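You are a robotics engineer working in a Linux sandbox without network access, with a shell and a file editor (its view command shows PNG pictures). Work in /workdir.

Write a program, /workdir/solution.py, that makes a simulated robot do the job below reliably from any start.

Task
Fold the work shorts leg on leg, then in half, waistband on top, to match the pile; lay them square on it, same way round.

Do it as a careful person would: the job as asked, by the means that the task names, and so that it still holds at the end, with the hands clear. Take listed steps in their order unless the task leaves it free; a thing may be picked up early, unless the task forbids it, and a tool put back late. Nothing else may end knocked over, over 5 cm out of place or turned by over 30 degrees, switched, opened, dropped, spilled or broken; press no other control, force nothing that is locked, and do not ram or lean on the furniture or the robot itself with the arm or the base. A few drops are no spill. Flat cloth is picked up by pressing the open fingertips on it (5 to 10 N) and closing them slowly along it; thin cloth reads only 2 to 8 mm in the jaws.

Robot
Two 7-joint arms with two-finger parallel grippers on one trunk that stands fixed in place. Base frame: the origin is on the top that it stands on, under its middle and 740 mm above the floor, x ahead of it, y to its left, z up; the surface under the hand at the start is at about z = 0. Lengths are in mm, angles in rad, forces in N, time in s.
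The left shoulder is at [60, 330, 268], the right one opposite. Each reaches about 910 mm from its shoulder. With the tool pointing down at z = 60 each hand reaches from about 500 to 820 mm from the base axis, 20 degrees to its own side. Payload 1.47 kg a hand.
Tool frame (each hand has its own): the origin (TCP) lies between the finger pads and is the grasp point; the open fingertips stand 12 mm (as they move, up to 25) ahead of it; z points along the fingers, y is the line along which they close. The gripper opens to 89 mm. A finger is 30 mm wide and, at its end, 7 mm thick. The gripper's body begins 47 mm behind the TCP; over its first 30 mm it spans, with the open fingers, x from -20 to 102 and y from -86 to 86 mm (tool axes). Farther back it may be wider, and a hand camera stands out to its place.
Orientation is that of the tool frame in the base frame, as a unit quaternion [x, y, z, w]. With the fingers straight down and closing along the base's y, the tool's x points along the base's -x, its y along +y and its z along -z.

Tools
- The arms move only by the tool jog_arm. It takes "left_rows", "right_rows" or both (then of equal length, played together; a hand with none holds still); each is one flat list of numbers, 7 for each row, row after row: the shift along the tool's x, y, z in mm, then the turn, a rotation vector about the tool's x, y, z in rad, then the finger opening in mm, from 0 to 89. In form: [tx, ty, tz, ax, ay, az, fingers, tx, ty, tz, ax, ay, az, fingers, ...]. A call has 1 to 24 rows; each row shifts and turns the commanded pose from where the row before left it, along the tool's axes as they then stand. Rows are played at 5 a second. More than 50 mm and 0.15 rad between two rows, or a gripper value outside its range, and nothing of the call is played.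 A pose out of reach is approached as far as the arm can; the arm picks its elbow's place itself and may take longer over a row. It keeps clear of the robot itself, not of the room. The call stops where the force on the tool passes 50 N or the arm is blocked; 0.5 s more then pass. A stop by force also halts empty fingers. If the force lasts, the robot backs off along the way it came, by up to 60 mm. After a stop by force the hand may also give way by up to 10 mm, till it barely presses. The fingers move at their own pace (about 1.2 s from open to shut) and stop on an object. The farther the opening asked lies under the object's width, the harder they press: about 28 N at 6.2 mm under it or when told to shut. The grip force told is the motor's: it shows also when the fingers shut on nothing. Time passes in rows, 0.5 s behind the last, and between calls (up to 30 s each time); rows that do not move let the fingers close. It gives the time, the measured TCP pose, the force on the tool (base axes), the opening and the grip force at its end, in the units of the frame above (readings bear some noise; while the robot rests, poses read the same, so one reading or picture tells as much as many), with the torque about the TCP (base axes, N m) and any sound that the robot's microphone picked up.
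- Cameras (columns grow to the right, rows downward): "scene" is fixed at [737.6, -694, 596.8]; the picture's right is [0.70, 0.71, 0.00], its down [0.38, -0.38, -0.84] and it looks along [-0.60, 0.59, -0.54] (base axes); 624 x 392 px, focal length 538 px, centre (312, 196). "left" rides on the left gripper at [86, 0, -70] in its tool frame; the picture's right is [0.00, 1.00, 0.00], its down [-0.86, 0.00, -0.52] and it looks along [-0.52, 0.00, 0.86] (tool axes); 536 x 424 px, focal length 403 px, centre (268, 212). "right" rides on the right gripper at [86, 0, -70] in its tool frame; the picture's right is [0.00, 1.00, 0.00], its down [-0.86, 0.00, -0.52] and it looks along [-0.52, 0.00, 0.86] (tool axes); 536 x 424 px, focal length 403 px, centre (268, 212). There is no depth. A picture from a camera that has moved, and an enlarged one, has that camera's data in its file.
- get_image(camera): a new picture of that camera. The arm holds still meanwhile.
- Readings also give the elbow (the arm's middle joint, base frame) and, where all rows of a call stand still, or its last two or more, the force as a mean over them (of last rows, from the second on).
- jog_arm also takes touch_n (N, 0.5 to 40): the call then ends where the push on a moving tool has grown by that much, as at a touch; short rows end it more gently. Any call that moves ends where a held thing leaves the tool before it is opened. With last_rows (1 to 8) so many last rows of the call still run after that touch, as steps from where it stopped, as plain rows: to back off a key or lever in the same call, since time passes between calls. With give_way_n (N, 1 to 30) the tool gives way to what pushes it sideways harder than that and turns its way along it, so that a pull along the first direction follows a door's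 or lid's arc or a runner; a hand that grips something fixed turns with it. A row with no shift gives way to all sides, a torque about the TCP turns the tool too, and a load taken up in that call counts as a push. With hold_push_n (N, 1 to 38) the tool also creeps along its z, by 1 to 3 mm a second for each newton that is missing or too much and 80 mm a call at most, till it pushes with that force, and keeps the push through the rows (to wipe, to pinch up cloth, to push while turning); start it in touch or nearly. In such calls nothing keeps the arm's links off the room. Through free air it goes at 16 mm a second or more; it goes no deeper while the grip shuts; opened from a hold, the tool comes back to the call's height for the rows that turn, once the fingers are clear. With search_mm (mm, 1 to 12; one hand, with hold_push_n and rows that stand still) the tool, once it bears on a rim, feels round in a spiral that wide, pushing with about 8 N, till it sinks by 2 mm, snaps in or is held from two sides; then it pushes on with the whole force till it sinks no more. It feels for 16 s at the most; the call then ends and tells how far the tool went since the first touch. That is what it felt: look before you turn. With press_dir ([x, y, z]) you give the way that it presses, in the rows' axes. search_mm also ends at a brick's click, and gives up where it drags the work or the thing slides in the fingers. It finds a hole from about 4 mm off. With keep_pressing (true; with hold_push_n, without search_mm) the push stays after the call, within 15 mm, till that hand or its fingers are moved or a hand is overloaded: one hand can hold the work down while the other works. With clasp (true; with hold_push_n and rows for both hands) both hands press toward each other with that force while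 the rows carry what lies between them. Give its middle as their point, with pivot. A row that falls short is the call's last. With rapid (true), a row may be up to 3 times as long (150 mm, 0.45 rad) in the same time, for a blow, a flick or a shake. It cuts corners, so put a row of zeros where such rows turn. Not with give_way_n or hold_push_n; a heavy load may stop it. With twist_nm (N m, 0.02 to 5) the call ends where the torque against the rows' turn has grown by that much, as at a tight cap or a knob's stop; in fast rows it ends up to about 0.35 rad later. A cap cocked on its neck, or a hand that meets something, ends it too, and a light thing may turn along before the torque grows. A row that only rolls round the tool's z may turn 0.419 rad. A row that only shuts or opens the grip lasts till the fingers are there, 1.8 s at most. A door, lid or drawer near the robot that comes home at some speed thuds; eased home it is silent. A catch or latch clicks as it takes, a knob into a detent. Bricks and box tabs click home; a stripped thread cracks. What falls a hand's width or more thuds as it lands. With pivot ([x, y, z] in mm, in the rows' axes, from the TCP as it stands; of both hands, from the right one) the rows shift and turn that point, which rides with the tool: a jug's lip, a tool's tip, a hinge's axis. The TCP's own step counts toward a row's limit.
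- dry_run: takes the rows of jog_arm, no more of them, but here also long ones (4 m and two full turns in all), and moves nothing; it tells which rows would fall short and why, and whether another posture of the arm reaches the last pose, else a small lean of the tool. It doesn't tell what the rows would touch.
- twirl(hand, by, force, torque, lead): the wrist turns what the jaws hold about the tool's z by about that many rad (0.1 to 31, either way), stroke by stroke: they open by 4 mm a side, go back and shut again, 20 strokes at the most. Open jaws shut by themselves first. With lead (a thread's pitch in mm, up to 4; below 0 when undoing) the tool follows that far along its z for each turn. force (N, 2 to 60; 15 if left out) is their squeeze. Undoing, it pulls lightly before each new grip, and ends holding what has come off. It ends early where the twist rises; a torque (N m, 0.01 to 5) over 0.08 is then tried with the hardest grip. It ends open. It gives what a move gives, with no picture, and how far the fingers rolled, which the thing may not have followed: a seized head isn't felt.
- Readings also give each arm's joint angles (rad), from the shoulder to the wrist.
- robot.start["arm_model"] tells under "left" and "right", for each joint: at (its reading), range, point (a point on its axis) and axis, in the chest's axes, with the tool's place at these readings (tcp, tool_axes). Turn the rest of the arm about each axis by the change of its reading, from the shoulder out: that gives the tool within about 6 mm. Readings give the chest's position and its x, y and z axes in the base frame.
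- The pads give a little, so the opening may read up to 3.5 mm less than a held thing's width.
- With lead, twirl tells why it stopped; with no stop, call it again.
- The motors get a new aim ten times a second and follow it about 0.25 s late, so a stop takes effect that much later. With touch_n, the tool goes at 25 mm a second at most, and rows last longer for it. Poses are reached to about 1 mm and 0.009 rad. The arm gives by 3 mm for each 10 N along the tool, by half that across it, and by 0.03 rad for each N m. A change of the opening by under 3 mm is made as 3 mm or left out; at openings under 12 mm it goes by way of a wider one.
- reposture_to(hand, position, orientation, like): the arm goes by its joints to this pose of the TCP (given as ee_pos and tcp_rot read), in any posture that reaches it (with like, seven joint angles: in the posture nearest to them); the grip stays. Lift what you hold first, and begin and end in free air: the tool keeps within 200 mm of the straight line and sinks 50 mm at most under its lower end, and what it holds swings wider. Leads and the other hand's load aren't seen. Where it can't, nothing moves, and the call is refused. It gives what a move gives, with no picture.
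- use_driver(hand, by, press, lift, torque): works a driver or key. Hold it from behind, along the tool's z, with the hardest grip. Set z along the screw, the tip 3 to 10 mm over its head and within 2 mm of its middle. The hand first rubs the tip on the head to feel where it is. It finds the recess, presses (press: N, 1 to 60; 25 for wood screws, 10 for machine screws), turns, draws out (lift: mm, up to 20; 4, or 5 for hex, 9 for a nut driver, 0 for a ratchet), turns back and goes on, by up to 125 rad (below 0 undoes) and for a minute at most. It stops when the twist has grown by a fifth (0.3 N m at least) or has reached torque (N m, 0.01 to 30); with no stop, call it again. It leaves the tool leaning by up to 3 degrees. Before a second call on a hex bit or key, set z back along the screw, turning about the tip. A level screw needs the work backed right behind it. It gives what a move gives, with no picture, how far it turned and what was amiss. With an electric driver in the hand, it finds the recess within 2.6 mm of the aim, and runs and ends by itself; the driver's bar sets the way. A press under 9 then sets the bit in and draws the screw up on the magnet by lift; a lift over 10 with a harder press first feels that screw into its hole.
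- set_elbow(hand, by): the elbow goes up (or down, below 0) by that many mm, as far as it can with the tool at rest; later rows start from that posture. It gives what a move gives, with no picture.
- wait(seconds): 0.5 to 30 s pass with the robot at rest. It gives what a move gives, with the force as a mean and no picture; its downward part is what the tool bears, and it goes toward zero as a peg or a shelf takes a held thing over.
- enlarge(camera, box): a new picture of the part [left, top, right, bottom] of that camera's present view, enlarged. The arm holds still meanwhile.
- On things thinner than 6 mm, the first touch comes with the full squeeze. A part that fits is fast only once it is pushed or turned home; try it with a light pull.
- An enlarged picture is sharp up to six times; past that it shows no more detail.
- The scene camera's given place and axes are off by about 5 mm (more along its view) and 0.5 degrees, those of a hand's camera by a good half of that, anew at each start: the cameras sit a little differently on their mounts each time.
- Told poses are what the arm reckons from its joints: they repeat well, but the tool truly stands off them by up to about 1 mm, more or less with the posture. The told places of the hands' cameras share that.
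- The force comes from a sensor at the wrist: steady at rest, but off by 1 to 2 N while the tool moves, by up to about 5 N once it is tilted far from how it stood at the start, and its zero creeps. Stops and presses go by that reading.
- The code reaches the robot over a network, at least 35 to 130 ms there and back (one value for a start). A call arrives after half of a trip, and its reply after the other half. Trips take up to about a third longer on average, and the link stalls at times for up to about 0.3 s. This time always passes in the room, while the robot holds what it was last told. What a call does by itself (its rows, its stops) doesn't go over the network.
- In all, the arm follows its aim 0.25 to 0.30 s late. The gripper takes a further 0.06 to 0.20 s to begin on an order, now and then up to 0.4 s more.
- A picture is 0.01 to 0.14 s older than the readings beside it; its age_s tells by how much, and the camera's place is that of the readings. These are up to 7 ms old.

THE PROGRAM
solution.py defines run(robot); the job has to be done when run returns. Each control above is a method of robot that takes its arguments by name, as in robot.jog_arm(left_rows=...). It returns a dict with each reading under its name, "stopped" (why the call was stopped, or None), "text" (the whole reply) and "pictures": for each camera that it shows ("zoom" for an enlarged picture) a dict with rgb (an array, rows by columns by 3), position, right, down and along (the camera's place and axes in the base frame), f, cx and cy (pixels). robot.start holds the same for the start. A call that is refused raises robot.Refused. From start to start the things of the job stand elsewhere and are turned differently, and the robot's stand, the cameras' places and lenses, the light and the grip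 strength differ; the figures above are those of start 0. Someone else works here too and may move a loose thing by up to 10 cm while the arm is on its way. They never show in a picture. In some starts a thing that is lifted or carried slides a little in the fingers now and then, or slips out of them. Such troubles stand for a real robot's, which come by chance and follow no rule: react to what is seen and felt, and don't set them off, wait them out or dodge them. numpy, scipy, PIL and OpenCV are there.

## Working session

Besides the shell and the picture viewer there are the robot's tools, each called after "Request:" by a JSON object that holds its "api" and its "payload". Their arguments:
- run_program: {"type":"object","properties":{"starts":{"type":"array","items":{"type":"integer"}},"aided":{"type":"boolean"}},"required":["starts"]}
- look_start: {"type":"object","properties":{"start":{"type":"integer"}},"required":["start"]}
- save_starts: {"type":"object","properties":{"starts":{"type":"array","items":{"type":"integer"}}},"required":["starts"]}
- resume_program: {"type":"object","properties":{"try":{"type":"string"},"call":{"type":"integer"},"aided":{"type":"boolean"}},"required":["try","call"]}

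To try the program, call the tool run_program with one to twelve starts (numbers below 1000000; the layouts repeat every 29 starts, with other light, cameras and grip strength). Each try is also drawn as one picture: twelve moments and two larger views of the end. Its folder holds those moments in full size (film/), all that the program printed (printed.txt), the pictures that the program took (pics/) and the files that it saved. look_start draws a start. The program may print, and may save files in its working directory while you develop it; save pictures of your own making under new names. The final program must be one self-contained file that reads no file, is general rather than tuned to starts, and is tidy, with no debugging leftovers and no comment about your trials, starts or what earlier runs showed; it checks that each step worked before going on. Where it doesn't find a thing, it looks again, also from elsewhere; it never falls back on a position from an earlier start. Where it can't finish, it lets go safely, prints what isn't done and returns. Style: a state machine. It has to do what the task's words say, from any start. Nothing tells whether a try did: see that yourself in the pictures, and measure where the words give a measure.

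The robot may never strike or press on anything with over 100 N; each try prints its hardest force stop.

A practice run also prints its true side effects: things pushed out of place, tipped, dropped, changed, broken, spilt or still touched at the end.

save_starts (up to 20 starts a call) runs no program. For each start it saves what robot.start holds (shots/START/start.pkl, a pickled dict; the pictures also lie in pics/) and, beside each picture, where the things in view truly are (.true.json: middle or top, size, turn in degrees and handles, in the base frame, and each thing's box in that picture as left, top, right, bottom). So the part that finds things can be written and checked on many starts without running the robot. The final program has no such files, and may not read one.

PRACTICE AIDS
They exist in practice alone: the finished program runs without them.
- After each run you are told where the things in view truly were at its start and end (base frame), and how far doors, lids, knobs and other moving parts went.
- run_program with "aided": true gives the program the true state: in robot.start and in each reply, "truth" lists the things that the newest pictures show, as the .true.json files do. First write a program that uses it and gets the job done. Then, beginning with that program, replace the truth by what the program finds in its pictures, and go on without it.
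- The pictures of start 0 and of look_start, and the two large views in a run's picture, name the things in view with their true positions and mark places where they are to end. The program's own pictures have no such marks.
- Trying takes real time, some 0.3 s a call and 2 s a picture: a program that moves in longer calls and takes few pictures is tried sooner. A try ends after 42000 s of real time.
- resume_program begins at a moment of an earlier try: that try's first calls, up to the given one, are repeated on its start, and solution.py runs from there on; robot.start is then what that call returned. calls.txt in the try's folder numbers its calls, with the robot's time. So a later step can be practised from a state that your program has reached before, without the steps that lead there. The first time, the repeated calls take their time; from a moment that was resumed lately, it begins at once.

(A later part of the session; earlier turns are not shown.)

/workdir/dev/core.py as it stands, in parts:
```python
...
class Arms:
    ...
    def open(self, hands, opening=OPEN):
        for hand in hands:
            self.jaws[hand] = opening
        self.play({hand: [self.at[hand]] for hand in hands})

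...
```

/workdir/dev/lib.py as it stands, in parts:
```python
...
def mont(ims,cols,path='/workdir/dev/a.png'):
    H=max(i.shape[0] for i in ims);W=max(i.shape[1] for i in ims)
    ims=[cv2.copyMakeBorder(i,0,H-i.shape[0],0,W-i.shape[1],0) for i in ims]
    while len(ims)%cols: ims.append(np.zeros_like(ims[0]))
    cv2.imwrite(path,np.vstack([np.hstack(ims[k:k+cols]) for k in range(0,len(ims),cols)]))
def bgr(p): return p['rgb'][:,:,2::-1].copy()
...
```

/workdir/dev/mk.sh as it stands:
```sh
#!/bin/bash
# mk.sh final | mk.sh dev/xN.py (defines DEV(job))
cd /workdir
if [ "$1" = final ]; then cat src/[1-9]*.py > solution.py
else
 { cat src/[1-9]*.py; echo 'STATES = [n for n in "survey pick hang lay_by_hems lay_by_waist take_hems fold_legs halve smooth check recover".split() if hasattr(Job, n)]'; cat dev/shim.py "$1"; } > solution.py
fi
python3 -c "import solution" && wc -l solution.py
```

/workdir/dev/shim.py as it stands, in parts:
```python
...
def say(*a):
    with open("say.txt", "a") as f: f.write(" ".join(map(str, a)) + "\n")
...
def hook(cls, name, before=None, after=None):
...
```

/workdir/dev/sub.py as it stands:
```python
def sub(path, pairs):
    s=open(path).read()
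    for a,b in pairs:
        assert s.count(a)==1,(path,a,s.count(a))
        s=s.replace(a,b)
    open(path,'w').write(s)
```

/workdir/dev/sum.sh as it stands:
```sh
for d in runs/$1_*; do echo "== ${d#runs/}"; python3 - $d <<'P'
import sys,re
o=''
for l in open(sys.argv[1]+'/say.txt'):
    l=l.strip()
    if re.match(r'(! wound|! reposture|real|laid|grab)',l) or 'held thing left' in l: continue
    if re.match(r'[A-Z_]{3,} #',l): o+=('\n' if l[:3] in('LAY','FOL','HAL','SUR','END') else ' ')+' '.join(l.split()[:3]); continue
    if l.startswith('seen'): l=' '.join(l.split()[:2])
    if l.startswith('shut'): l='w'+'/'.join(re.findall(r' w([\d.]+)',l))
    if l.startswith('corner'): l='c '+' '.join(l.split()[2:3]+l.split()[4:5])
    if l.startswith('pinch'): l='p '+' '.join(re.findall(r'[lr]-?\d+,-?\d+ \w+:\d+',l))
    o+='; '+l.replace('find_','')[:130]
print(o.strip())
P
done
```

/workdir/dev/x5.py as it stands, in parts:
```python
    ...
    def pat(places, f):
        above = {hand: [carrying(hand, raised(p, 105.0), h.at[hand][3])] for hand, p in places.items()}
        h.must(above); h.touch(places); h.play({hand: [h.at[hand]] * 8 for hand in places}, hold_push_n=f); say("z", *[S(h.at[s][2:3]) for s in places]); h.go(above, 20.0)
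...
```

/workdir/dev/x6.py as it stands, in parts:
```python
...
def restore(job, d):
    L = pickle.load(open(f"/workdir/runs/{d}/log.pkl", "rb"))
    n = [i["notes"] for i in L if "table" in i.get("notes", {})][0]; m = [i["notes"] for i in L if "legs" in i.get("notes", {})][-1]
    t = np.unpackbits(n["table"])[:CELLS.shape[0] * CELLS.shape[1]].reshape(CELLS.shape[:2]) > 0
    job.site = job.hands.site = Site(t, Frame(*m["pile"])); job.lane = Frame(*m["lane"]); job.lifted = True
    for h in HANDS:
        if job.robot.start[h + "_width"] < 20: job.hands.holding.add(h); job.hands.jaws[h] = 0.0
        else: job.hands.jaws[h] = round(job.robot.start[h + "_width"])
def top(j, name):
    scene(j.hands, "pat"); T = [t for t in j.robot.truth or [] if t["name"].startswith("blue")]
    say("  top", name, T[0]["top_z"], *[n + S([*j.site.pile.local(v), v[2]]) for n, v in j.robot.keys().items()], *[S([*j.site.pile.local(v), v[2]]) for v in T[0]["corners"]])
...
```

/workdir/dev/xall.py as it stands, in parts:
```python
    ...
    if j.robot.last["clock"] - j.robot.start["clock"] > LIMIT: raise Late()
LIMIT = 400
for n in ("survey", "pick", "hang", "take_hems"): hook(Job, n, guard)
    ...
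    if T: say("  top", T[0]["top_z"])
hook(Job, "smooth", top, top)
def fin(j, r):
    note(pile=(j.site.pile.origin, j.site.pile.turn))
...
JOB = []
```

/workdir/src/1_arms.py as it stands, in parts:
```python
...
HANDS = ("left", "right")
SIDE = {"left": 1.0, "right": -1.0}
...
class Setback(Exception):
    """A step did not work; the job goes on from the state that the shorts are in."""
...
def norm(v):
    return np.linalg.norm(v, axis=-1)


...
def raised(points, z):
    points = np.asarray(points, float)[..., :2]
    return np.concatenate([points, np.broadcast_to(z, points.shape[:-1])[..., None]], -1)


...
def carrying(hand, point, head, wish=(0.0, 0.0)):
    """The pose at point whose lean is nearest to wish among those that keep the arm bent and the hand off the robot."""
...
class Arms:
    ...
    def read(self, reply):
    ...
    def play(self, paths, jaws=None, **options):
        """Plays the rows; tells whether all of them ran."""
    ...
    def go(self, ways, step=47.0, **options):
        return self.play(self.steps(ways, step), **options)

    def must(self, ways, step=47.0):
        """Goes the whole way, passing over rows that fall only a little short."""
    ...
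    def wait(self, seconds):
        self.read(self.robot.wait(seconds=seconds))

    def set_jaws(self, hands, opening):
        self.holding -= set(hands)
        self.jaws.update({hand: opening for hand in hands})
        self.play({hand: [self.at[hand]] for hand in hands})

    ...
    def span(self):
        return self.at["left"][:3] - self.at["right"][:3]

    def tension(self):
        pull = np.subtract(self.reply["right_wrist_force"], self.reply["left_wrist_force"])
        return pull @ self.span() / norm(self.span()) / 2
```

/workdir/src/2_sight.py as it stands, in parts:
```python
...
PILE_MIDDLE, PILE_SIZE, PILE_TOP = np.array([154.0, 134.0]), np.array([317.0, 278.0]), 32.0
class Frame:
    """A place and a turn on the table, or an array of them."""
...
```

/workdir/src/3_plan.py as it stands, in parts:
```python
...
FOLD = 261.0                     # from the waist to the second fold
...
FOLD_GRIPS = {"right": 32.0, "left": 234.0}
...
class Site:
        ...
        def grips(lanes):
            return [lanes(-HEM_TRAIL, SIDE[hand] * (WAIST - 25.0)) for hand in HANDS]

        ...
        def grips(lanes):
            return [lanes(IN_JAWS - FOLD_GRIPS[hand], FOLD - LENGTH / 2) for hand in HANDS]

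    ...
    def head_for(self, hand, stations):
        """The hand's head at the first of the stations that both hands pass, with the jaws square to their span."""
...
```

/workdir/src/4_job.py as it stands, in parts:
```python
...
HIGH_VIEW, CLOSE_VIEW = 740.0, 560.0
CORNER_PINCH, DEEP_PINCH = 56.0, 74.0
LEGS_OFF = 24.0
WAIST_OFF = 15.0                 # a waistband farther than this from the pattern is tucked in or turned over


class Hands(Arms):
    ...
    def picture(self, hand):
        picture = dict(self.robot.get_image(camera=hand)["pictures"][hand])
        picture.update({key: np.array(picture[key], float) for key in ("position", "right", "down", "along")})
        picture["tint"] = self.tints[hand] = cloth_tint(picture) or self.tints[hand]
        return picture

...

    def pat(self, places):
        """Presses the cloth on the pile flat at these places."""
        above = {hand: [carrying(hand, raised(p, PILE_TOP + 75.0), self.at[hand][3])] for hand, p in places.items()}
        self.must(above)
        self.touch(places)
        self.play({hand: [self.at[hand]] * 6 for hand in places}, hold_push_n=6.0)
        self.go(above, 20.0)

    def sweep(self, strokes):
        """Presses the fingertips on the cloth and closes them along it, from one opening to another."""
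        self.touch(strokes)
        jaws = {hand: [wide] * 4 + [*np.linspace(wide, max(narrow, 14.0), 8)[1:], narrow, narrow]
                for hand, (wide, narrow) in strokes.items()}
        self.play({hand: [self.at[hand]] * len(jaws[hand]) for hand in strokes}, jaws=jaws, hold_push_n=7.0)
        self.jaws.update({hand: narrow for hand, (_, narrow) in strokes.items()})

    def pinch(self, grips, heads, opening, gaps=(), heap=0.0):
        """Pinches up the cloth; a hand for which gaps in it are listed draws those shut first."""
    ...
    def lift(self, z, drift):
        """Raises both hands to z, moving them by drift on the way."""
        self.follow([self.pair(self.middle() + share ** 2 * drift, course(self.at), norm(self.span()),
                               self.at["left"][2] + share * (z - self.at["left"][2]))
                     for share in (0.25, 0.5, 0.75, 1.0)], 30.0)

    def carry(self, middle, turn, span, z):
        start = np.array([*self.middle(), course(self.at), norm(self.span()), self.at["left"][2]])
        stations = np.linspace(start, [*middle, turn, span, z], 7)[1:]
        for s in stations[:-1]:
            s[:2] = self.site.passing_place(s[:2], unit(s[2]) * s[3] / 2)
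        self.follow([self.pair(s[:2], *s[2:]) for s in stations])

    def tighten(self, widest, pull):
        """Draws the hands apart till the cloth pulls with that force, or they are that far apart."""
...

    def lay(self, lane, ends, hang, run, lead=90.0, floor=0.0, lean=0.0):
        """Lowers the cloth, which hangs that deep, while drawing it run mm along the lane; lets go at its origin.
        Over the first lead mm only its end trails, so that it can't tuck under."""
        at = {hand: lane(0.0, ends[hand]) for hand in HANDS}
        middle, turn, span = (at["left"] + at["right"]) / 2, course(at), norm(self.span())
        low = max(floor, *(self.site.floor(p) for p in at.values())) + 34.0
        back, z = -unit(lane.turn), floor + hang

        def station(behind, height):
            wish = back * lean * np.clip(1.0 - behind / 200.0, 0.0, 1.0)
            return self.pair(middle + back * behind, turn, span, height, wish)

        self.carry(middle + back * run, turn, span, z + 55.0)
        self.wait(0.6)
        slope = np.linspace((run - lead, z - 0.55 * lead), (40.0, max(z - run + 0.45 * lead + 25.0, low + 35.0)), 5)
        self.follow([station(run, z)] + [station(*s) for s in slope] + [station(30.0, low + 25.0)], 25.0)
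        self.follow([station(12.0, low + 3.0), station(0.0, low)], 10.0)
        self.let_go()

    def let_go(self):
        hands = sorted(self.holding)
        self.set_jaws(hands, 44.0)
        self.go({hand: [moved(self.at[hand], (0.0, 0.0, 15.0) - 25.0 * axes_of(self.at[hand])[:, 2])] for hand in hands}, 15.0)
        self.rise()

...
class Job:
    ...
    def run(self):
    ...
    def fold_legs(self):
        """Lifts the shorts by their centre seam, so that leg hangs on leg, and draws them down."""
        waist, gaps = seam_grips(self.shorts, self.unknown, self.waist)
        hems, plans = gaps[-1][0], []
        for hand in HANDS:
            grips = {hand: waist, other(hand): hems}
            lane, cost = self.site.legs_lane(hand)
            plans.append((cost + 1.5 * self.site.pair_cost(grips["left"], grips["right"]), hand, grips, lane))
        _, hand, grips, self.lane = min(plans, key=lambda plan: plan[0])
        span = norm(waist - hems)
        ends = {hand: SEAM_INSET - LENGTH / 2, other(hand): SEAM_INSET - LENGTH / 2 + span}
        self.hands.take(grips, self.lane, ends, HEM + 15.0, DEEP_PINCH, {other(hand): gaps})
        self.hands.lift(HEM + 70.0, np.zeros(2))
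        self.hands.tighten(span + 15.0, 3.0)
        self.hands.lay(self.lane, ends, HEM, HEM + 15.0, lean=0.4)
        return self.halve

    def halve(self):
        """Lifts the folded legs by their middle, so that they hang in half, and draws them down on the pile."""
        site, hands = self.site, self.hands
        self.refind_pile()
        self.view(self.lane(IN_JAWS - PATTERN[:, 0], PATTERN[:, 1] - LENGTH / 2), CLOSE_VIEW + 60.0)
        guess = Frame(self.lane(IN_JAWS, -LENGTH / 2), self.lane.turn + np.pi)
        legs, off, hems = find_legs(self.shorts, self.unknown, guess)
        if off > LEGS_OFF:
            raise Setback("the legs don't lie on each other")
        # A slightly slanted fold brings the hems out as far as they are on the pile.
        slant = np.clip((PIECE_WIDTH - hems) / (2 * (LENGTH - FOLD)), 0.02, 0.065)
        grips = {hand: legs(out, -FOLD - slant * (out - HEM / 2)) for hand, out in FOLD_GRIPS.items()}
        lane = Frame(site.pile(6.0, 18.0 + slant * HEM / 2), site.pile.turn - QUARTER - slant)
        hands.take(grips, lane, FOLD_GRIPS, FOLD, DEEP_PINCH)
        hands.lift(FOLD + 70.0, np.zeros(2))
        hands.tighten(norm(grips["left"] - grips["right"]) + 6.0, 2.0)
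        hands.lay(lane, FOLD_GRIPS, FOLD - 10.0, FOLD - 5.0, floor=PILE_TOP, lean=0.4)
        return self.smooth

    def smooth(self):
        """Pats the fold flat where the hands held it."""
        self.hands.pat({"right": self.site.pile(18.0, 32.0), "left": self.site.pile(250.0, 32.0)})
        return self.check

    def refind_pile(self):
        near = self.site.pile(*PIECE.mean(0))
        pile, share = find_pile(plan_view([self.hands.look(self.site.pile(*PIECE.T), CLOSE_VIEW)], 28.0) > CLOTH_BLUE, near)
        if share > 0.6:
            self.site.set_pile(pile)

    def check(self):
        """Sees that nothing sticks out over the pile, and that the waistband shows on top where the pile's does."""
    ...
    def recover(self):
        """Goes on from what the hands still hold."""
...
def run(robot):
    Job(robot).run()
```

Request:
{"api": "resume_program", "payload": {"try": "028_start29", "call": 248, "aided": true}}

```text
start 29: the program ran to its end; ended at 553 s after 14 calls; force stops 0; side effects: none; picture: runs/033_start29/film.png
truly, at the start (base frame, mm): blue work shorts middle [318.0, -344.0, 27.0], its own corners (two of the hem, then the upper outer ends) [[272.0, -307.0, 2.0], [283.0, -432.0, 1.0], [278.0, -374.0, 13.0], [229.0, -346.0, 1.0]], the middle of its top edge [298.0, -485.0, 34.0], 24% lying open; folded work shorts middle [227.0, 42.0, 24.0], turned 89.0 degrees; folded work shorts middle [247.0, 43.0, 8.0], turned 87.0 degrees
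truly, at the end (base frame, mm): blue work shorts middle [346.0, -10.0, 42.0], its own corners (two of the hem, then the upper outer ends) [[463.0, -205.0, 22.0], [241.0, 142.0, 33.0], [384.0, 123.0, 9.0], [388.0, -36.0, 1.0]], the middle of its top edge [365.0, 58.0, 28.0], 29% lying open; folded work shorts middle [227.0, 42.0, 24.0], turned 89.0 degrees; folded work shorts middle [247.0, 43.0, 8.0], turned 87.0 degrees
```

```bash
cd /workdir; cat runs/032*/say.txt runs/033*/say.txt | cut -c1-330
```

```text
HALVE #0 t233
 ! reposture left 1 [-0.9, -0.5, -0.0, 2.2, -0.0, 1.4, -0.3]
  seen 0.48 Oa516,-453,25 Ob500,-452,13 Wb368,-13,16 Wa360,-29,33 N184,-22,16
  W empty t254 l F[0.2, -0.1, -0.3] m[0.11, 0.04, -0.3] T[0.02, 0.02, -0.05] w88.7 r F[-0.2, 0.1, -0.3] m[-0.17, -0.22, -0.22] T[0.0, -0.05, -0.02] w88.4
  W empty t256 l F[0.2, 0.0, -0.3] m[0.14, 0.04, -0.34] T[0.01, 0.02, -0.05] w88.7 r F[-0.2, -0.2, -0.3] m[-0.18, -0.21, -0.22] T[0.04, -0.06, -0.02] w88.4
  W empty t258 l F[0.2, 0.1, -0.3] m[0.17, 0.04, -0.32] T[-0.01, 0.02, -0.05] w88.7 r F[-0.2, -0.3, -0.1] m[-0.18, -0.19, -0.2] T[0.06, -0.05, -0.02] w88.4
  pinch r252,-275 N:262 Wa:269 l453,-259 Ob:199 Oa:204
  shut #13 t270 l454,-259,29 w11.6 F8 r254,-276,32 w9.9 F8
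   ~r #14 w9.9>7.5 z328
  W lifted t275 l F[-1.1, 0.1, -1.3] m[-1.18, 0.1, -1.22] T[-0.03, 0.07, -0.05] w11.6 r F[1.4, -0.3, -2.1] m[1.22, -0.19, -2.0] T[0.04, 0.02, 0.0] w7.5
  W lifted t277 l F[-1.1, 0.0, -1.3] m[-1.05, 0.08, -1.27] T[-0.01, 0.07, -0.04] w11.6 r F[1.2, -0.2, -2.2] m[1.14, -0.22, -2.01] T[0.03, -0.01, 0.0] w7.5
  W lifted t278 l F[-1.0, 0.1, -1.2] m[-1.03, 0.08, -1.25] T[-0.03, 0.08, -0.05] w11.6 r F[1.1, -0.3, -2.0] m[1.15, -0.21, -1.99] T[0.05, -0.03, 0.0] w7.5
  taut 207 T3.1
  W taut t282 l F[-3.1, 0.0, -0.8] m[-3.14, -0.04, -0.85] T[-0.02, 0.09, -0.05] w11.2 r F[3.1, 0.0, -2.6] m[3.14, 0.04, -2.39] T[0.02, -0.03, 0.0] w7.1
  lay 386,89 -11
   ~l #21 w11.2>4.8 z336
  W carried t289 l F[0.0, -0.1, -0.9] m[0.04, -0.1, -1.04] T[-0.02, 0.01, -0.02] w4.8 r F[-0.1, 0.0, -2.2] m[0.03, 0.01, -2.13] T[0.01, -0.05, -0.04] w7.1
  W carried t290 l F[0.2, -0.1, -1.0] m[0.06, -0.09, -0.99] T[-0.01, 0.03, -0.02] w4.8 r F[0.1, -0.1, -2.2] m[0.02, 0.02, -2.15] T[0.02, -0.03, -0.04] w7.1
  laid #26 t299 l432,321,67 w4.4 F3 r392,120,69 w8.5 F6
  top laid 81.0 Oa279,173,34 Ob109,218,33 Wb88,236,34 Wa184,251,46 N9,272,73 288,196,44 -12,277,43 0,20,46 265,7,49
  W empty there t308 l F[0.1, 0.2, -0.5] m[0.11, 0.26, -0.48] T[-0.02, 0.0, -0.02] w43.5 r F[0.1, -0.4, -0.1] m[-0.07, -0.28, -0.24] T[0.06, -0.02, 0.0] w43.5
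  W empty there t310 l F[0.1, 0.3, -0.4] m[0.13, 0.26, -0.47] T[-0.03, 0.0, -0.01] w43.5 r F[-0.1, -0.2, -0.3] m[-0.06, -0.29, -0.23] T[0.03, -0.04, 0.0] w43.5
END #33 t310
real 425
  W held t534 l F[0.3, -0.3, -0.8] m[0.25, -0.08, -0.83] T[0.04, 0.0, -0.01] w14.4 r F[-0.4, 0.0, -1.2] m[-0.29, -0.04, -1.25] T[0.03, -0.06, -0.01] w12.3
  W held t535 l F[0.4, -0.1, -1.1] m[0.27, -0.04, -0.86] T[0.02, 0.03, -0.01] w14.4 r F[-0.4, 0.1, -1.3] m[-0.28, -0.03, -1.25] T[0.01, -0.07, 0.0] w12.3
  W held t537 l F[-0.1, 0.1, -0.8] m[0.3, -0.04, -0.83] T[-0.01, -0.03, -0.01] w14.4 r F[-0.3, 0.0, -1.3] m[-0.31, -0.02, -1.27] T[0.02, -0.06, 0.0] w12.3
clock: 536.8
left_ee_pos: [280.8, 52.2, 330.5]
left_tcp_rot: [0.953, -0.302, -0.003, -0.001]
left_wrist_force: [-0.1, 0.1, -0.8]
left_mean force: [0.3, -0.04, -0.83]
left_wrist_torque: [-0.01, -0.03, -0.01]
left_width: 14.4
left_gripper_force: 20.7
left_joint angles: [0.044, -0.553, 0.644, 2.136, 0.323, 1.477, -0.037]
left_elbow: [-60.0, 304.1, 539.0]
right_ee_pos: [467.0, -107.8, 318.5]
right_tcp_rot: [0.952, -0.306, -0.008, 0.001]
right_wrist_force: [-0.3, 0.0, -1.3]
right_mean force: [-0.31, -0.02, -1.27]
right_wrist_torque: [0.02, -0.06, 0.0]
right_width: 12.3
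right_gripper_force: 23.7
right_joint angles: [0.283, -0.045, 0.206, 1.829, 0.019, 1.37, 1.107]
right_elbow: [93.9, -308.9, 563.0]
chest position: [-0.1, -0.0, 268.0]
chest axes: [[1.0, 0.0, 0.0], [0.0, 1.0, 0.0], [0.0, 0.0, 1.0]]
['stopped', 'text', 'clock', 'left_ee_pos', 'left_tcp_rot', 'left_wrist_force', 'left_mean force', 'left_wrist_torque', 'left_width', 'left_gripper_force', 'left_joint angles', 'left_elbow', 'right_ee_pos', 'right_tcp_rot', 'right_wrist_force', 'right_mean force', 'right_wrist_torque', 'right_width', 'right_gripper_force', 'righ
  W high t541 l F[0.2, 0.2, -1.5] m[0.35, 0.11, -1.22] T[-0.03, 0.0, -0.01] w14.4 r F[-0.3, -0.2, -1.0] m[-0.19, -0.23, -1.09] T[0.06, -0.05, -0.02] w12.3
  W high t542 l F[0.3, 0.0, -1.3] m[0.34, 0.11, -1.29] T[-0.01, 0.02, -0.01] w14.4 r F[-0.3, -0.3, -1.1] m[-0.22, -0.22, -1.1] T[0.08, -0.06, -0.02] w12.3
  top high 462.0 Oa24,-93,442 Ob236,122,198 Wb206,17,276 Wa72,-19,116 N140,-14,252 255,51,255 200,197,303 -41,-133,385 -10,-153,393
  W again t545 l F[0.4, 0.1, -1.3] m[0.51, 0.03, -1.18] T[-0.01, 0.04, -0.01] w14.4 r F[-0.3, -0.3, -1.3] m[-0.19, -0.36, -1.24] T[0.06, -0.05, -0.01] w12.3
  W again t547 l F[0.6, 0.1, -1.2] m[0.5, -0.04, -1.18] T[-0.01, 0.06, -0.01] w14.4 r F[-0.2, -0.4, -1.2] m[-0.2, -0.35, -1.23] T[0.09, -0.04, -0.01] w12.3
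  W empty t550 l F[0.2, 0.1, 0.6] m[0.33, 0.18, 0.55] T[-0.01, 0.04, -0.01] w60.1 r F[0.0, -0.1, -0.4] m[-0.06, -0.26, -0.37] T[0.01, 0.0, 0.01] w59.5
  W empty t551 l F[0.6, 0.0, 0.6] m[0.35, 0.12, 0.59] T[0.01, 0.09, 0.0] w60.1 r F[0.0, -0.3, -0.4] m[-0.04, -0.26, -0.37] T[0.04, -0.01, 0.01] w59.5
  W empty t553 l F[0.5, 0.0, 0.5] m[0.32, 0.1, 0.58] T[0.0, 0.07, -0.01] w60.1 r F[-0.1, -0.3, -0.4] m[-0.04, -0.27, -0.37] T[0.02, -0.02, 0.01] w59.5
END #14 t553
real 3362
```

```bash
cd /workdir && for d in runs/025_start30 runs/026_start38 runs/027* runs/028_start37 runs/030* runs/031*; do echo $d $(grep -h "^FOLD_GRIPS\|^FOLD =" $d/solution.py | cut -c1-50) $(grep -h 'tighten(norm(grips' $d/solution.py); done; tail -25 runs/030*/solution.py | head -14; for d in runs/02[5-8]* runs/030* runs/031*; do if grep -q HALVE $d/say.txt; then echo "$d: $(sed -n '/^HALVE/,$p' $d/say.txt | grep -v 'top\|real\|END\|band\|PRINT\|SMOOTH\|CHECK\|lay \|HALVE\|! ' | sed 's/seen [0-9.]*//; s/Wb.*N[-0-9,]*$//; s/pinch.*//; s/[lr]-\?[0-9]*,-\?[0-9]*,[0-9]* //g' | tr -s ' \n' ' ' | cut -c1-260)"; fi; done
```

```text
runs/025_start30 FOLD = 272.0 # from the waist FOLD_GRIPS = {"right": 32.0, "left": 222.0} hands.tighten(norm(grips["left"] - grips["right"]) + 6.0, 2.0)
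runs/026_start38 FOLD = 265.0 # from the waist FOLD_GRIPS = {"right": 32.0, "left": 222.0} hands.tighten(norm(grips["left"] - grips["right"]) + 6.0, 2.0)
runs/027_start29 FOLD = 254.0 # from the waist FOLD_GRIPS = {"right": 32.0, "left": 222.0} hands.tighten(norm(grips["left"] - grips["right"]) + 6.0, 2.0)
runs/027_start31 FOLD = 254.0 # from the waist FOLD_GRIPS = {"right": 32.0, "left": 222.0} hands.tighten(norm(grips["left"] - grips["right"]) + 6.0, 2.0)
runs/027_start33 FOLD = 254.0 # from the waist FOLD_GRIPS = {"right": 32.0, "left": 222.0} hands.tighten(norm(grips["left"] - grips["right"]) + 6.0, 2.0)
runs/027_start34 FOLD = 254.0 # from the waist FOLD_GRIPS = {"right": 32.0, "left": 222.0} hands.tighten(norm(grips["left"] - grips["right"]) + 6.0, 2.0)
runs/027_start35 FOLD = 254.0 # from the waist FOLD_GRIPS = {"right": 32.0, "left": 222.0} hands.tighten(norm(grips["left"] - grips["right"]) + 6.0, 2.0)
runs/027_start37 FOLD = 254.0 # from the waist FOLD_GRIPS = {"right": 32.0, "left": 222.0} hands.tighten(norm(grips["left"] - grips["right"]) + 6.0, 2.0)
runs/027_start41 FOLD = 254.0 # from the waist FOLD_GRIPS = {"right": 32.0, "left": 222.0} hands.tighten(norm(grips["left"] - grips["right"]) + 6.0, 2.0)
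runs/027_start57 FOLD = 254.0 # from the waist FOLD_GRIPS = {"right": 32.0, "left": 222.0} hands.tighten(norm(grips["left"] - grips["right"]) + 6.0, 2.0)
runs/028_start37 FOLD = 254.0 # from the waist FOLD_GRIPS = {"right": 32.0, "left": 222.0} hands.tighten(norm(grips["left"] - grips["right"]) + 6.0, 2.0)
runs/030_start37 FOLD = 261.0 # from the waist FOLD_GRIPS = {"right": 32.0, "left": 234.0} hands.tighten(norm(grips["left"] - grips["right"]) + 6.0, 2.0)
runs/031_start37 FOLD = 261.0 # from the waist FOLD_GRIPS = {"right": 32.0, "left": 234.0} hands.tighten(norm(grips["left"] - grips["right"]) + 6.0, 2.0)
    job = Job(Spy(robot))
    try: DEV(job)
    except Exception: say(traceback.format_exc()[-900:])
    job.robot.show("END"); say(f"real {time.time()-T0:.0f}")
# resume at the start of halve
def restore(job, d):
    L = pickle.load(open(f"/workdir/runs/{d}/log.pkl", "rb"))
    n = [i["notes"] for i in L if "table" in i.get("notes", {})][0]; m = [i["notes"] for i in L if "legs" in i.get("notes", {})][-1]
    t = np.unpackbits(n["table"])[:CELLS.shape[0] * CELLS.shape[1]].reshape(CELLS.shape[:2]) > 0
    job.site = job.hands.site = Site(t, Frame(*m["pile"])); job.lane = Frame(*m["lane"]); job.lifted = True
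    for h in HANDS:
        if job.robot.start[h + "_width"] < 20: job.hands.holding.add(h); job.hands.jaws[h] = 0.0
        else: job.hands.jaws[h] = round(job.robot.start[h + "_width"])
def top(j, name):
runs/025_start30:  Oa539,-352,15 Ob524,-336,6 find_legs 17 O271,-475 I27,-457 shut #111 t247 w8.2 F7 w11.2 F8 taut 193 T2.5 ~r #118 w10.6>7.3 z347 laid #122 t264 w7.6 F7 w7.3 F8 final Oa298,140,43 Ob283,176,49 
runs/025_start34:  Oa508,-423,25 Ob516,-419,5 find_legs 11 O286,-473 I29,-463 shut #142 t314 w12.0 F8 w14.8 F8 ~l #143 w12.0>10.4 z336 taut 195 T4.0 ~l #149 w10.4>7.6 z345 ~r #149 w14.0>7.3 z349 laid #153 t333 w8.1 F10 w7.3 F8 final Oa283,126,34 Ob284,164,35 
runs/026_start32:  Oa416,192,22 Ob422,195,11 find_legs 8 O296 shut #108 t253 w6.5 F8 w12.4 F7 taut 195 T1.3 laid #119 t271 w5.6 F5 w11.2 F4 final Oa273,144,33 Ob271,207,34 
runs/026_start38:  Oa371,197,52 Ob352,197,36 find_legs 10 O280 shut #130 t298 w10.7 F6 w8.4 F7 taut 192 T2.2 laid #142 t318 w9.6 F6 w7.2 F6 final Oa285,153,40 Ob290,182,44 
runs/026_start44:  Oa558,-392,18 Ob546,-382,1 find_legs 14 O286 shut #157 t355 w8.4 F8 w10.4 F8 taut 194 T3.2 laid #168 t375 w7.2 F9 w8.7 F4 final Oa292,144,34 Ob274,188,53 
runs/027_start29:  shut #35 t89 
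runs/027_start31:  shut #33 t84 
runs/027_start33:  shut #34 t85 
runs/027_start34:  shut #33 t84 
runs/027_start35:  shut #34 t84 
runs/027_start37:  shut #33 t82 
runs/027_start41:  shut #34 t88 
runs/027_start57:  shut #35 t87 
runs/028_start29:  Oa362,234,35 Ob347,213,4 find_legs 20 O280 shut #245 t529 w10.4 F6 w8.1 F7 taut 197 T0.2 laid #256 t545 w9.6 F2 w7.5 F4 final Oa288,182,34 Ob102,214,33 
runs/028_start31:  Oa564,-28,-42 Ob566,-45,4 find_legs 14 O290 shut #171 t383 w10.4 F7 w12.0 F7 taut 195 T2.6 laid #182 t401 w10.4 F4 w11.2 F4 final Oa298,209,30 Ob272,143,47 
runs/028_start33:  Oa581,-37,-19 Ob533,-40,-57 find_legs 10 O297 shut #114 t253 w12.8 F6 w10.8 F8 taut 190 T2.0 laid #125 t273 w12.0 F4 w10.0 F3 final Oa276,171,33 Ob276,234,20 
runs/028_start35:  Oa573,-37,-24 Ob545,-25,-39 find_legs 13 O287 shut #120 t256 w9.2 F7 w12.8 F7 ~r #121 w12.8>9.6 z320 taut 194 T3.1 laid #131 t274 w8.0 F4 w8.4 F5 final Oa290,171,34 Ob284,225,37 
runs/028_start37:  Oa516,-453,25 Ob500,-452,13 find_legs 13 O293 shut #121 t262 w9.9 F7 w11.2 F6 taut 192 T2.0 ~r #128 w10.9>8.2 z331 laid #132 t281 w10.5 F3 w8.8 F5 final Oa278,162,33 Ob286,207,38 
runs/028_start41:  Oa567,-28,-44 Ob594,-35,-2 find_legs 5 O290 shut #109 t245 w10.8 F8 w10.8 F7 ~l #110 w10.8>8.7 z321 ~r #110 w10.8>8.4 z321 taut 193 T2.0 laid #120 t264 w9.6 F8 w8.1 F7 final Oa278,232,32 Ob286,172,33 
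runs/030_start37:  Oa516,-453,25 Ob500,-452,13 shut #9 t262 w8.2 F7 w7.5 F6 taut 205 T4.0 laid #16 t280 w6.8 F2 w7.1 F6 
runs/031_start37:  Oa516,-453,25 Ob500,-452,13 shut #9 t263 w11.9 F7 w8.8 F8 taut 203 T2.2 ~l #13 w11.2>4.8 z337 laid #16 t282 w5.1 F1 w8.2 F7 z 66 61 z 56 ~l #30 w16.7>15.3 z99 
```

```bash
cd /workdir
python3 - <<'E'
exec(open('dev/sub.py').read())
s=open('src/4_job.py').read()
a=s.index('    def pat(self'); b=s.index('    def sweep(self')
c=s.index('    def smooth(self'); d=s.index('    def refind_pile(self')
sub('src/4_job.py',[(s[a:b],''),(s[c:d],''),
('CORNER_PINCH, DEEP_PINCH = 56.0, 74.0\nLEGS_OFF = 24.0\n','CORNER_PINCH, SEAM_PINCH, FOLD_PINCH = 56.0, 74.0, 64.0      # how much cloth the jaws gather\nLEGS_OFF = 24.0                  # legs farther than this from the pattern don\'t lie on each other\n'),
('is tucked in or turned over\n','is tucked in or turned over\nLOPSIDED = 70.0                  # N mm; with this moment toward their seam, the halved shorts have a leg hanging loose\n'),
('''    def lay(self, lane''','''    def moment(self):
        """The moment that the hands feel about their middle, in N mm; above 0 where the right one bears more."""
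        total = np.zeros(3)
        for _ in range(3):
            self.wait(0.5)
            for hand in HANDS:
                total += np.multiply(1000.0, self.reply[hand + "_wrist_torque"])
                total += np.cross(SIDE[hand] * self.span() / 2, self.reply[hand + "_mean force"])
        return total @ np.cross(self.span() / norm(self.span()), (0.0, 0.0, 1.0)) / 3

    def lay(self, lane'''),
('''        Over the first lead mm only its end trails, so that it can't tuck under."""''','''        Over the first lead mm only its end trails, so that it can't tuck under.
        With weigh, it gives the moment of the hanging cloth."""'''),
('lead=90.0, floor=0.0, lean=0.0):','lead=90.0, floor=0.0, lean=0.0, weigh=False):'),
('''        self.carry(middle + back * run, turn, span, z + 55.0)
        self.wait(0.6)
''','''        start = middle + back * run, turn, span, z + 55.0
        self.carry(*start)
        self.wait(0.6)
        load = self.moment() if weigh else None
'''),
('''station(0.0, low)], 10.0)
        self.let_go()
''','''station(0.0, low)], 10.0)
        self.let_go()
        if weigh:
            self.carry(*start)
            load -= self.moment()
        return load
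'''),
('HEM + 15.0, DEEP_PINCH,','HEM + 15.0, SEAM_PINCH,'),
('site.pile(6.0, 18.0 + slant','site.pile(6.0, 16.0 + slant'),
('''FOLD, DEEP_PINCH)
        hands.lift(FOLD + 70.0, np.zeros(2))
        hands.tighten(norm(grips["left"] - grips["right"]) + 6.0, 2.0)
        hands.lay(lane, FOLD_GRIPS, FOLD - 10.0, FOLD - 5.0, floor=PILE_TOP, lean=0.4)
        return self.smooth
''','''FOLD, FOLD_PINCH)
        hands.lift(FOLD + 70.0, np.zeros(2))
        if hands.lay(lane, FOLD_GRIPS, FOLD - 10.0, FOLD - 5.0, floor=PILE_TOP, lean=0.4, weigh=True) > LOPSIDED:
            raise Setback("the lower leg hung loose")
        return self.check
''')])
sub('src/3_plan.py',[('"left": 234.0','"left": 220.0')])
sub('dev/xall.py',[('hook(Job, "smooth", top, top)\n','hook(Job, "check", top)\nhook(Hands, "moment", None, lambda h, r: say(f"  moment {r:.0f} T{h.tension():.1f}"))\n')])
src=open('dev/x5.py').read().split('def DEV')[0]
open('dev/x6.py','w').write(src+'''
hook(Hands, "moment", None, lambda h, r: say(f"  moment {r:.0f} T{h.tension():.1f}"))
def DEV(job):
    restore(job, "028_start37")
    job.halve(); top(job, "laid"); job.check()
''')
E
grep -n smooth dev/x3.py; dev/mk.sh dev/x6.py
```

```text
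33:    tr("smooth", job.smooth)
1357 solution.py
```

Request:
{"api": "resume_program", "payload": {"try": "028_start37", "call": 112, "aided": true}}

```text
start 37: the program ran to its end; ended at 295 s after 24 calls; force stops 0; side effects: none; picture: runs/034_start37/film.png
truly, at the start (base frame, mm): blue work shorts middle [309.0, -142.0, 27.0], its own corners (two of the hem, then the upper outer ends) [[283.0, -90.0, 1.0], [243.0, -208.0, 1.0], [261.0, -153.0, 13.0], [227.0, -109.0, 1.0]], the middle of its top edge [235.0, -263.0, 33.0], 24% lying open; folded work shorts middle [299.0, 250.0, 24.0], turned 82.0 degrees; folded work shorts middle [316.0, 241.0, 8.0], turned 80.0 degrees
truly, at the end (base frame, mm): blue work shorts middle [285.0, 208.0, 48.0], its own corners (two of the hem, then the upper outer ends) [[269.0, 388.0, 34.0], [229.0, 190.0, 33.0], [150.0, 218.0, 22.0], [195.0, 298.0, 46.0]], the middle of its top edge [147.0, 129.0, 67.0], 30% lying open; folded work shorts middle [299.0, 250.0, 24.0], turned 82.0 degrees; folded work shorts middle [316.0, 241.0, 8.0], turned 80.0 degrees
```

```bash
cd /workdir; cat runs/034*/say.txt | cut -c1-330; cat dev/tb.py
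```

```text
HALVE #0 t233
 ! reposture left 1 [-0.9, -0.5, -0.0, 2.2, -0.0, 1.4, -0.3]
  seen 0.48 Oa516,-453,25 Ob500,-452,13 Wb368,-13,16 Wa360,-29,33 N184,-22,16
  pinch r251,-275 N:262 Wa:269 l439,-260 Ob:201 Oa:208
  shut #9 t263 l439,-262,30 w11.9 F7 r253,-274,32 w7.1 F6
  lay 389,89 -11
   ~l #11 w11.6>4.1 z340
  moment 82 T0.3
  laid #17 t283 l430,304,66 w4.1 F2 r394,122,69 w7.1 F6
  moment 2 T-0.2
Traceback (most recent call last):
  File "solution.py", line 1333, in run
    try: DEV(job)
         ~~~^^^^^
  File "solution.py", line 1357, in DEV
    job.halve(); top(job, "laid"); job.check()
    ~~~~~~~~~^^
  File "solution.py", line 1305, in g
    r = f(self, *a, **k)
  File "solution.py", line 1201, in halve
    raise Setback("the lower leg hung loose")
<run_path>.Setback: the lower leg hung loose

END #24 t295
real 330
# leg on leg, final from above in the frame of the pile's box, and the end frame
exec(open('/workdir/dev/lib.py').read())
ims=[]
for d in sys.argv[1:]:
  L=load(d); P=[x for i in L for x in i['all'] or [] if 'folded' in x['name'] and x['centre'][2]>20]
  for k,it in enumerate(L):
    if it['tag']=='zoom':
      F=Frame(*L[k-1]['notes']['pile'])
      B=Frame(P[-1]['centre'][:2],np.radians(P[-1]['yaw'])) if P else Frame(F(154,134),F.turn+0.017)
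      b=[i for i in L[:k] if 'legs' in i.get('notes',{})][-1]; G=Frame(*b['notes']['legs'])
      a,to=rect(b['pic'],G,(-40,340),(-500,32),res=1.4,gain=1.9,marks=keys(b)); poly(a,to,G(*(PATTERN*(1,-1)).T))
      im,to=rect(it['pic'],B,(-200,200),(-190,190),z=45,res=1.,gain=1.9,marks=keys(it))
      poly(im,to,B([-158.5,158.5,158.5,-158.5],[-139,-139,139,139])); text(im,d); ims.append(np.hstack([a[:380],im]))
mont(ims,2 if len(ims)<7 else 3)
```

```bash
cd /workdir && python3 - <<'E'
src=open('dev/x5.py').read().split('def DEV')[0]
open('dev/x7.py','w').write(src+'''
def DEV(job):
    restore(job, "028_start37"); h = job.hands
    L = pickle.load(open("/workdir/runs/028_start37/log.pkl", "rb")); legs = Frame(*[i["notes"] for i in L if "legs" in i.get("notes", {})][-1]["legs"])
    first = True
    for opening, down in ((40, 261), (40, 250), (40, 272), (46, 261), (46, 250), (46, 272), (52, 261), (52, 250), (52, 272), (58, 250), (58, 272), (89, 261)):
        grips = {s: legs(out, -down) for s, out in FOLD_GRIPS.items()}
        if first:
            heads = {s: job.site.head_for(s, [grips]) for s in HANDS}; h.pinch(grips, heads, opening); first = False
        else:
            h.set_jaws(HANDS, opening); h.must({s: [carrying(s, raised(grips[s], 45.0), heads[s])] for s in HANDS}); h.sweep({s: (opening, 0.0) for s in HANDS})
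        say("P", opening, down, [h.reply[s + "_width"] for s in HANDS], [round(h.at[s][2]) for s in HANDS])
        if down == 261: job.robot.tag = "grip"; h.picture("left"); h.picture("right")
        h.holding = set()
        jaws = [*np.linspace(14.0, opening, 7), opening]
        h.play({s: [h.at[s]] * 8 for s in HANDS}, jaws={s: jaws for s in HANDS}, hold_push_n=5.0); h.jaws = dict.fromkeys(HANDS, opening)
        h.go({s: [carrying(s, raised(grips[s], 45.0), heads[s])] for s in HANDS})
''')
E
dev/mk.sh dev/x7.py
```

```text
1369 solution.py
```

Request:
{"api": "resume_program", "payload": {"try": "028_start37", "call": 112, "aided": true}}

```text
start 37: the program ran to its end; ended at 425 s after 81 calls; force stops 0; side effects: none; picture: runs/035_start37/film.png
truly, at the start (base frame, mm): blue work shorts middle [309.0, -142.0, 27.0], its own corners (two of the hem, then the upper outer ends) [[283.0, -90.0, 1.0], [243.0, -208.0, 1.0], [261.0, -153.0, 13.0], [227.0, -109.0, 1.0]], the middle of its top edge [235.0, -263.0, 33.0], 24% lying open; folded work shorts middle [299.0, 250.0, 24.0], turned 82.0 degrees; folded work shorts middle [316.0, 241.0, 8.0], turned 80.0 degrees
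truly, at the end (base frame, mm): blue work shorts middle [345.0, -251.0, 10.0], its own corners (two of the hem, then the upper outer ends) [[463.0, -417.0, 35.0], [467.0, -462.0, 19.0], [400.0, -49.0, 19.0], [416.0, -82.0, 24.0]], the middle of its top edge [243.0, -54.0, 27.0], 41% lying open
```

```bash
cd /workdir; grep -v '~' runs/035*/say.txt | cut -c1-200; cat > dev/t1.py <<'E'
exec(open('/workdir/dev/lib.py').read())
ims=[np.clip(bgr(i['pic'])[124:,118:418]*1.7,0,255).astype(np.uint8) for i in load(sys.argv[1]) if i['tag']=='grip']
mont(ims[0::2]+ims[1::2],len(ims)//2)
E
python3 dev/t1.py 035_start37
```

```text
  pinch r251,-280 N:266 Wa:273 l438,-257 Ob:204 Oa:210
 ! reposture left 1 [-0.9, -0.5, -0.0, 2.2, -0.0, 1.4, -0.3]
  shut #5 t255 l438,-259,29 w2.7 F7 r252,-280,31 w6.8 F7
P 40 261 [2.7, 6.8] [29, 31]
P 40 250 [7.1, 6.5] [31, 32]
P 40 272 [8.2, 4.1] [30, 33]
P 46 261 [11.9, 6.8] [32, 32]
P 46 250 [9.5, 7.5] [30, 32]
P 46 272 [7.5, 8.2] [32, 31]
P 52 261 [8.2, 9.9] [32, 33]
P 52 250 [7.5, 9.2] [30, 32]
P 52 272 [8.5, 11.2] [30, 32]
P 58 250 [9.5, 9.9] [31, 33]
P 58 272 [9.2, 11.2] [33, 32]
P 89 261 [13.9, 8.5] [32, 32]
END #81 t425
real 1934
```

View /workdir/dev/a.png

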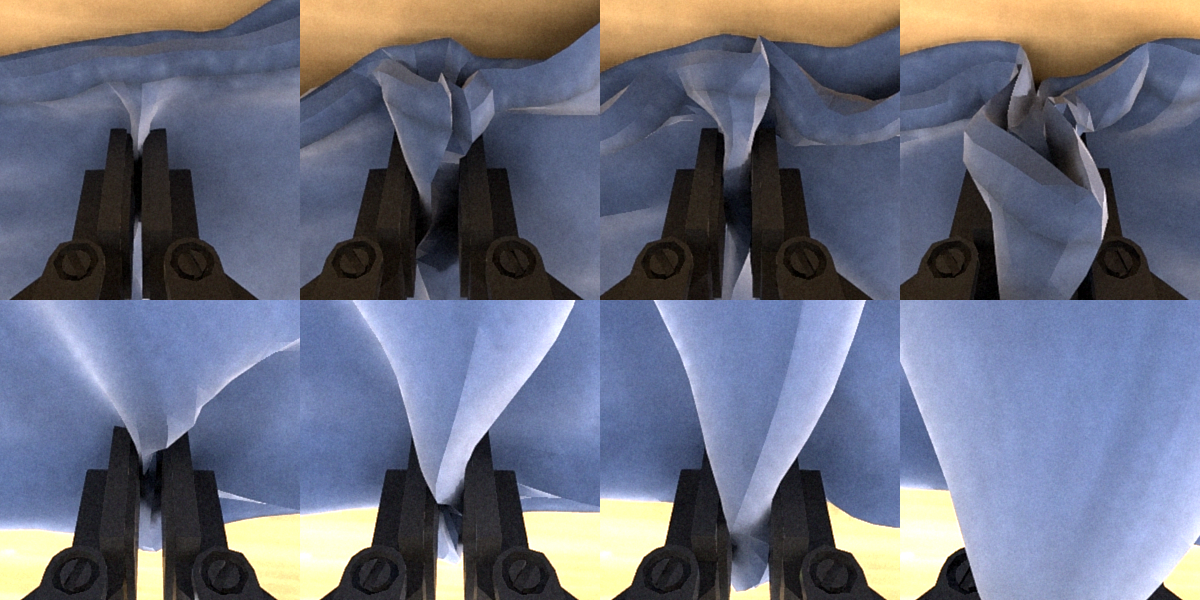

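```bash
cd /workdir && python3 - <<'E'
exec(open('dev/sub.py').read())
sub('src/4_job.py',[('LOPSIDED = 70.0 ','LOPSIDED = 50.0 '),
('CORNER_PINCH, SEAM_PINCH, FOLD_PINCH = 56.0, 74.0, 64.0      #','CORNER_PINCH, DEEP_PINCH = 56.0, 74.0      #'),('SEAM_PINCH,','DEEP_PINCH,'),('FOLD, FOLD_PINCH','FOLD, DEEP_PINCH'),('site.pile(6.0, 16.0 + slant','site.pile(6.0, 18.0 + slant')])
src=open('dev/x5.py').read().split('def top')[0]
x=open('dev/xall.py').read()
open('dev/x6.py','w').write(src+x+'''
LIMIT = 150
def DEV(job):
    global DEEP_PINCH
    DEEP_PINCH = 64.0
    restore(job, "028_start37"); JOB.append(job)
    try: job.halve()
    except Setback as s: say(s)
    job.recover()
    try: job.run()
    except Late: say("LATE")
''')
E
dev/mk.sh dev/x6.py
```

```text
1396 solution.py
```

Request:
{"api": "resume_program", "payload": {"try": "028_start37", "call": 112, "aided": true}}

```text
start 37: the program ran to its end; ended at 413 s after 78 calls; force stops 0; side effects: none; picture: runs/036_start37/film.png
truly, at the start (base frame, mm): blue work shorts middle [309.0, -142.0, 27.0], its own corners (two of the hem, then the upper outer ends) [[283.0, -90.0, 1.0], [243.0, -208.0, 1.0], [261.0, -153.0, 13.0], [227.0, -109.0, 1.0]], the middle of its top edge [235.0, -263.0, 33.0], 24% lying open; folded work shorts middle [299.0, 250.0, 24.0], turned 82.0 degrees; folded work shorts middle [316.0, 241.0, 8.0], turned 80.0 degrees
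truly, at the end (base frame, mm): blue work shorts middle [461.0, -292.0, 13.0], its own corners (two of the hem, then the upper outer ends) [[251.0, -398.0, 1.0], [528.0, 45.0, 1.0], [416.0, -312.0, 21.0], [515.0, -565.0, 6.0]], the middle of its top edge [499.0, -452.0, 5.0], 48% lying open
```

```bash
cd /workdir; bash dev/sum.sh 036
```

```text
== 036_start37
HALVE #0 t233; seen 0.48; legs 12 O293; p r252,-276 N:262 l439,-260 Ob:201; w8.5/7.5; ~l #10 w8.5>7.1 z325; lay 386,89 -11; moment 24 T0.4; moment 1 T-0.0 RECOVER #25 t294
SURVEY #28 t303 PICK #33 t310; p l271,350 Ob:44; w4.1 HANG #37 t324; c Wa:35 L585 HANG #51 t357; c Ob:29 L640; taut 540 T0.6
LAY_BY_HEMS #67 t390; lay 520,-260 0; seen 0.48; waist inf; band_shows 000; LATE
END #78 t413
```

View /workdir/runs/036_start37/film.png

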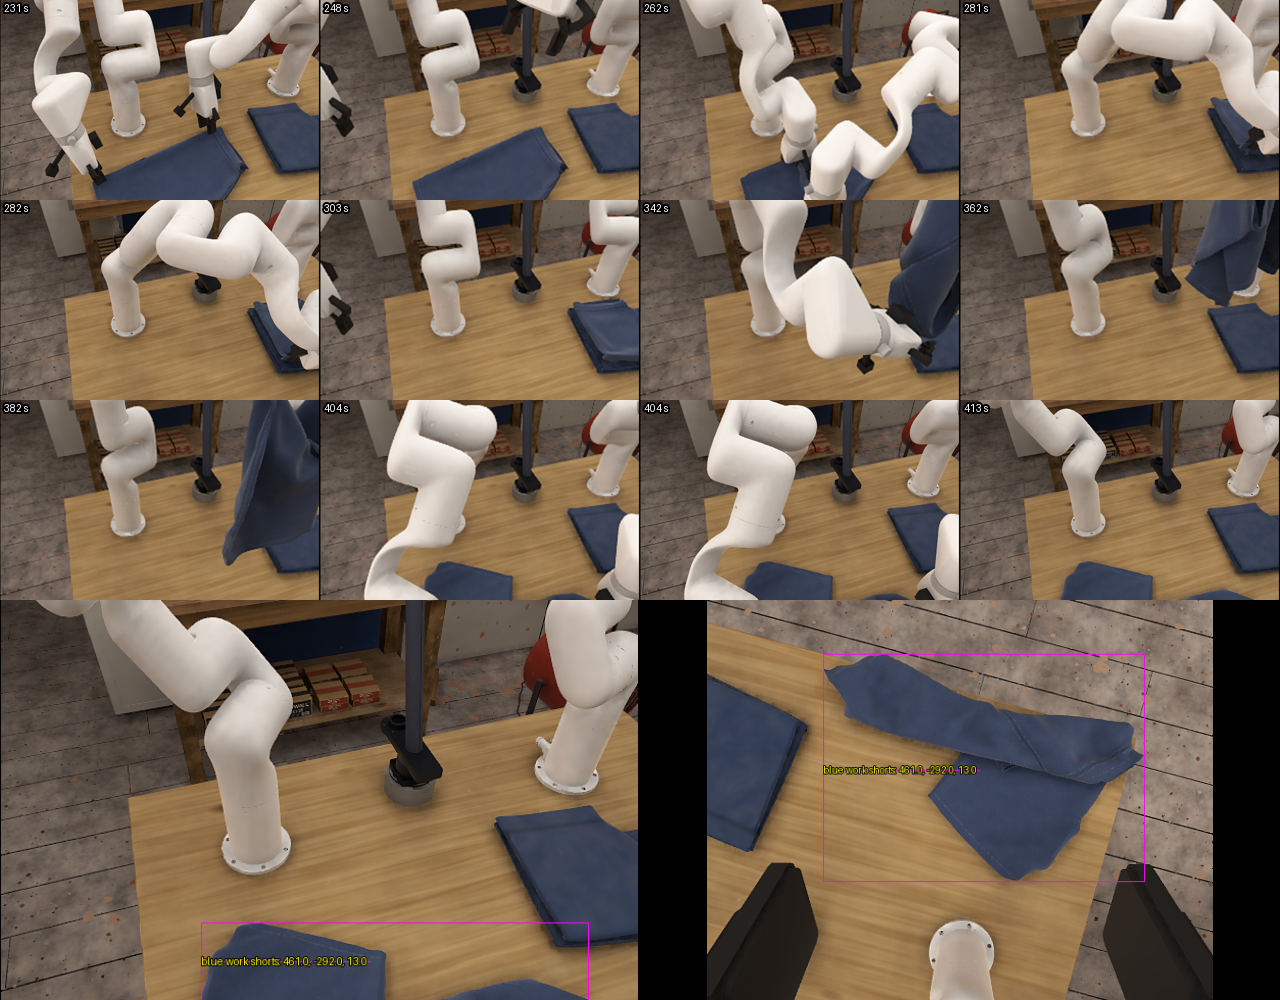

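```bash
cd /workdir && sed -i 's/^LIMIT = 400/LIMIT = 600/' dev/xall.py && dev/mk.sh dev/xall.py
```

```text
1376 solution.py
```

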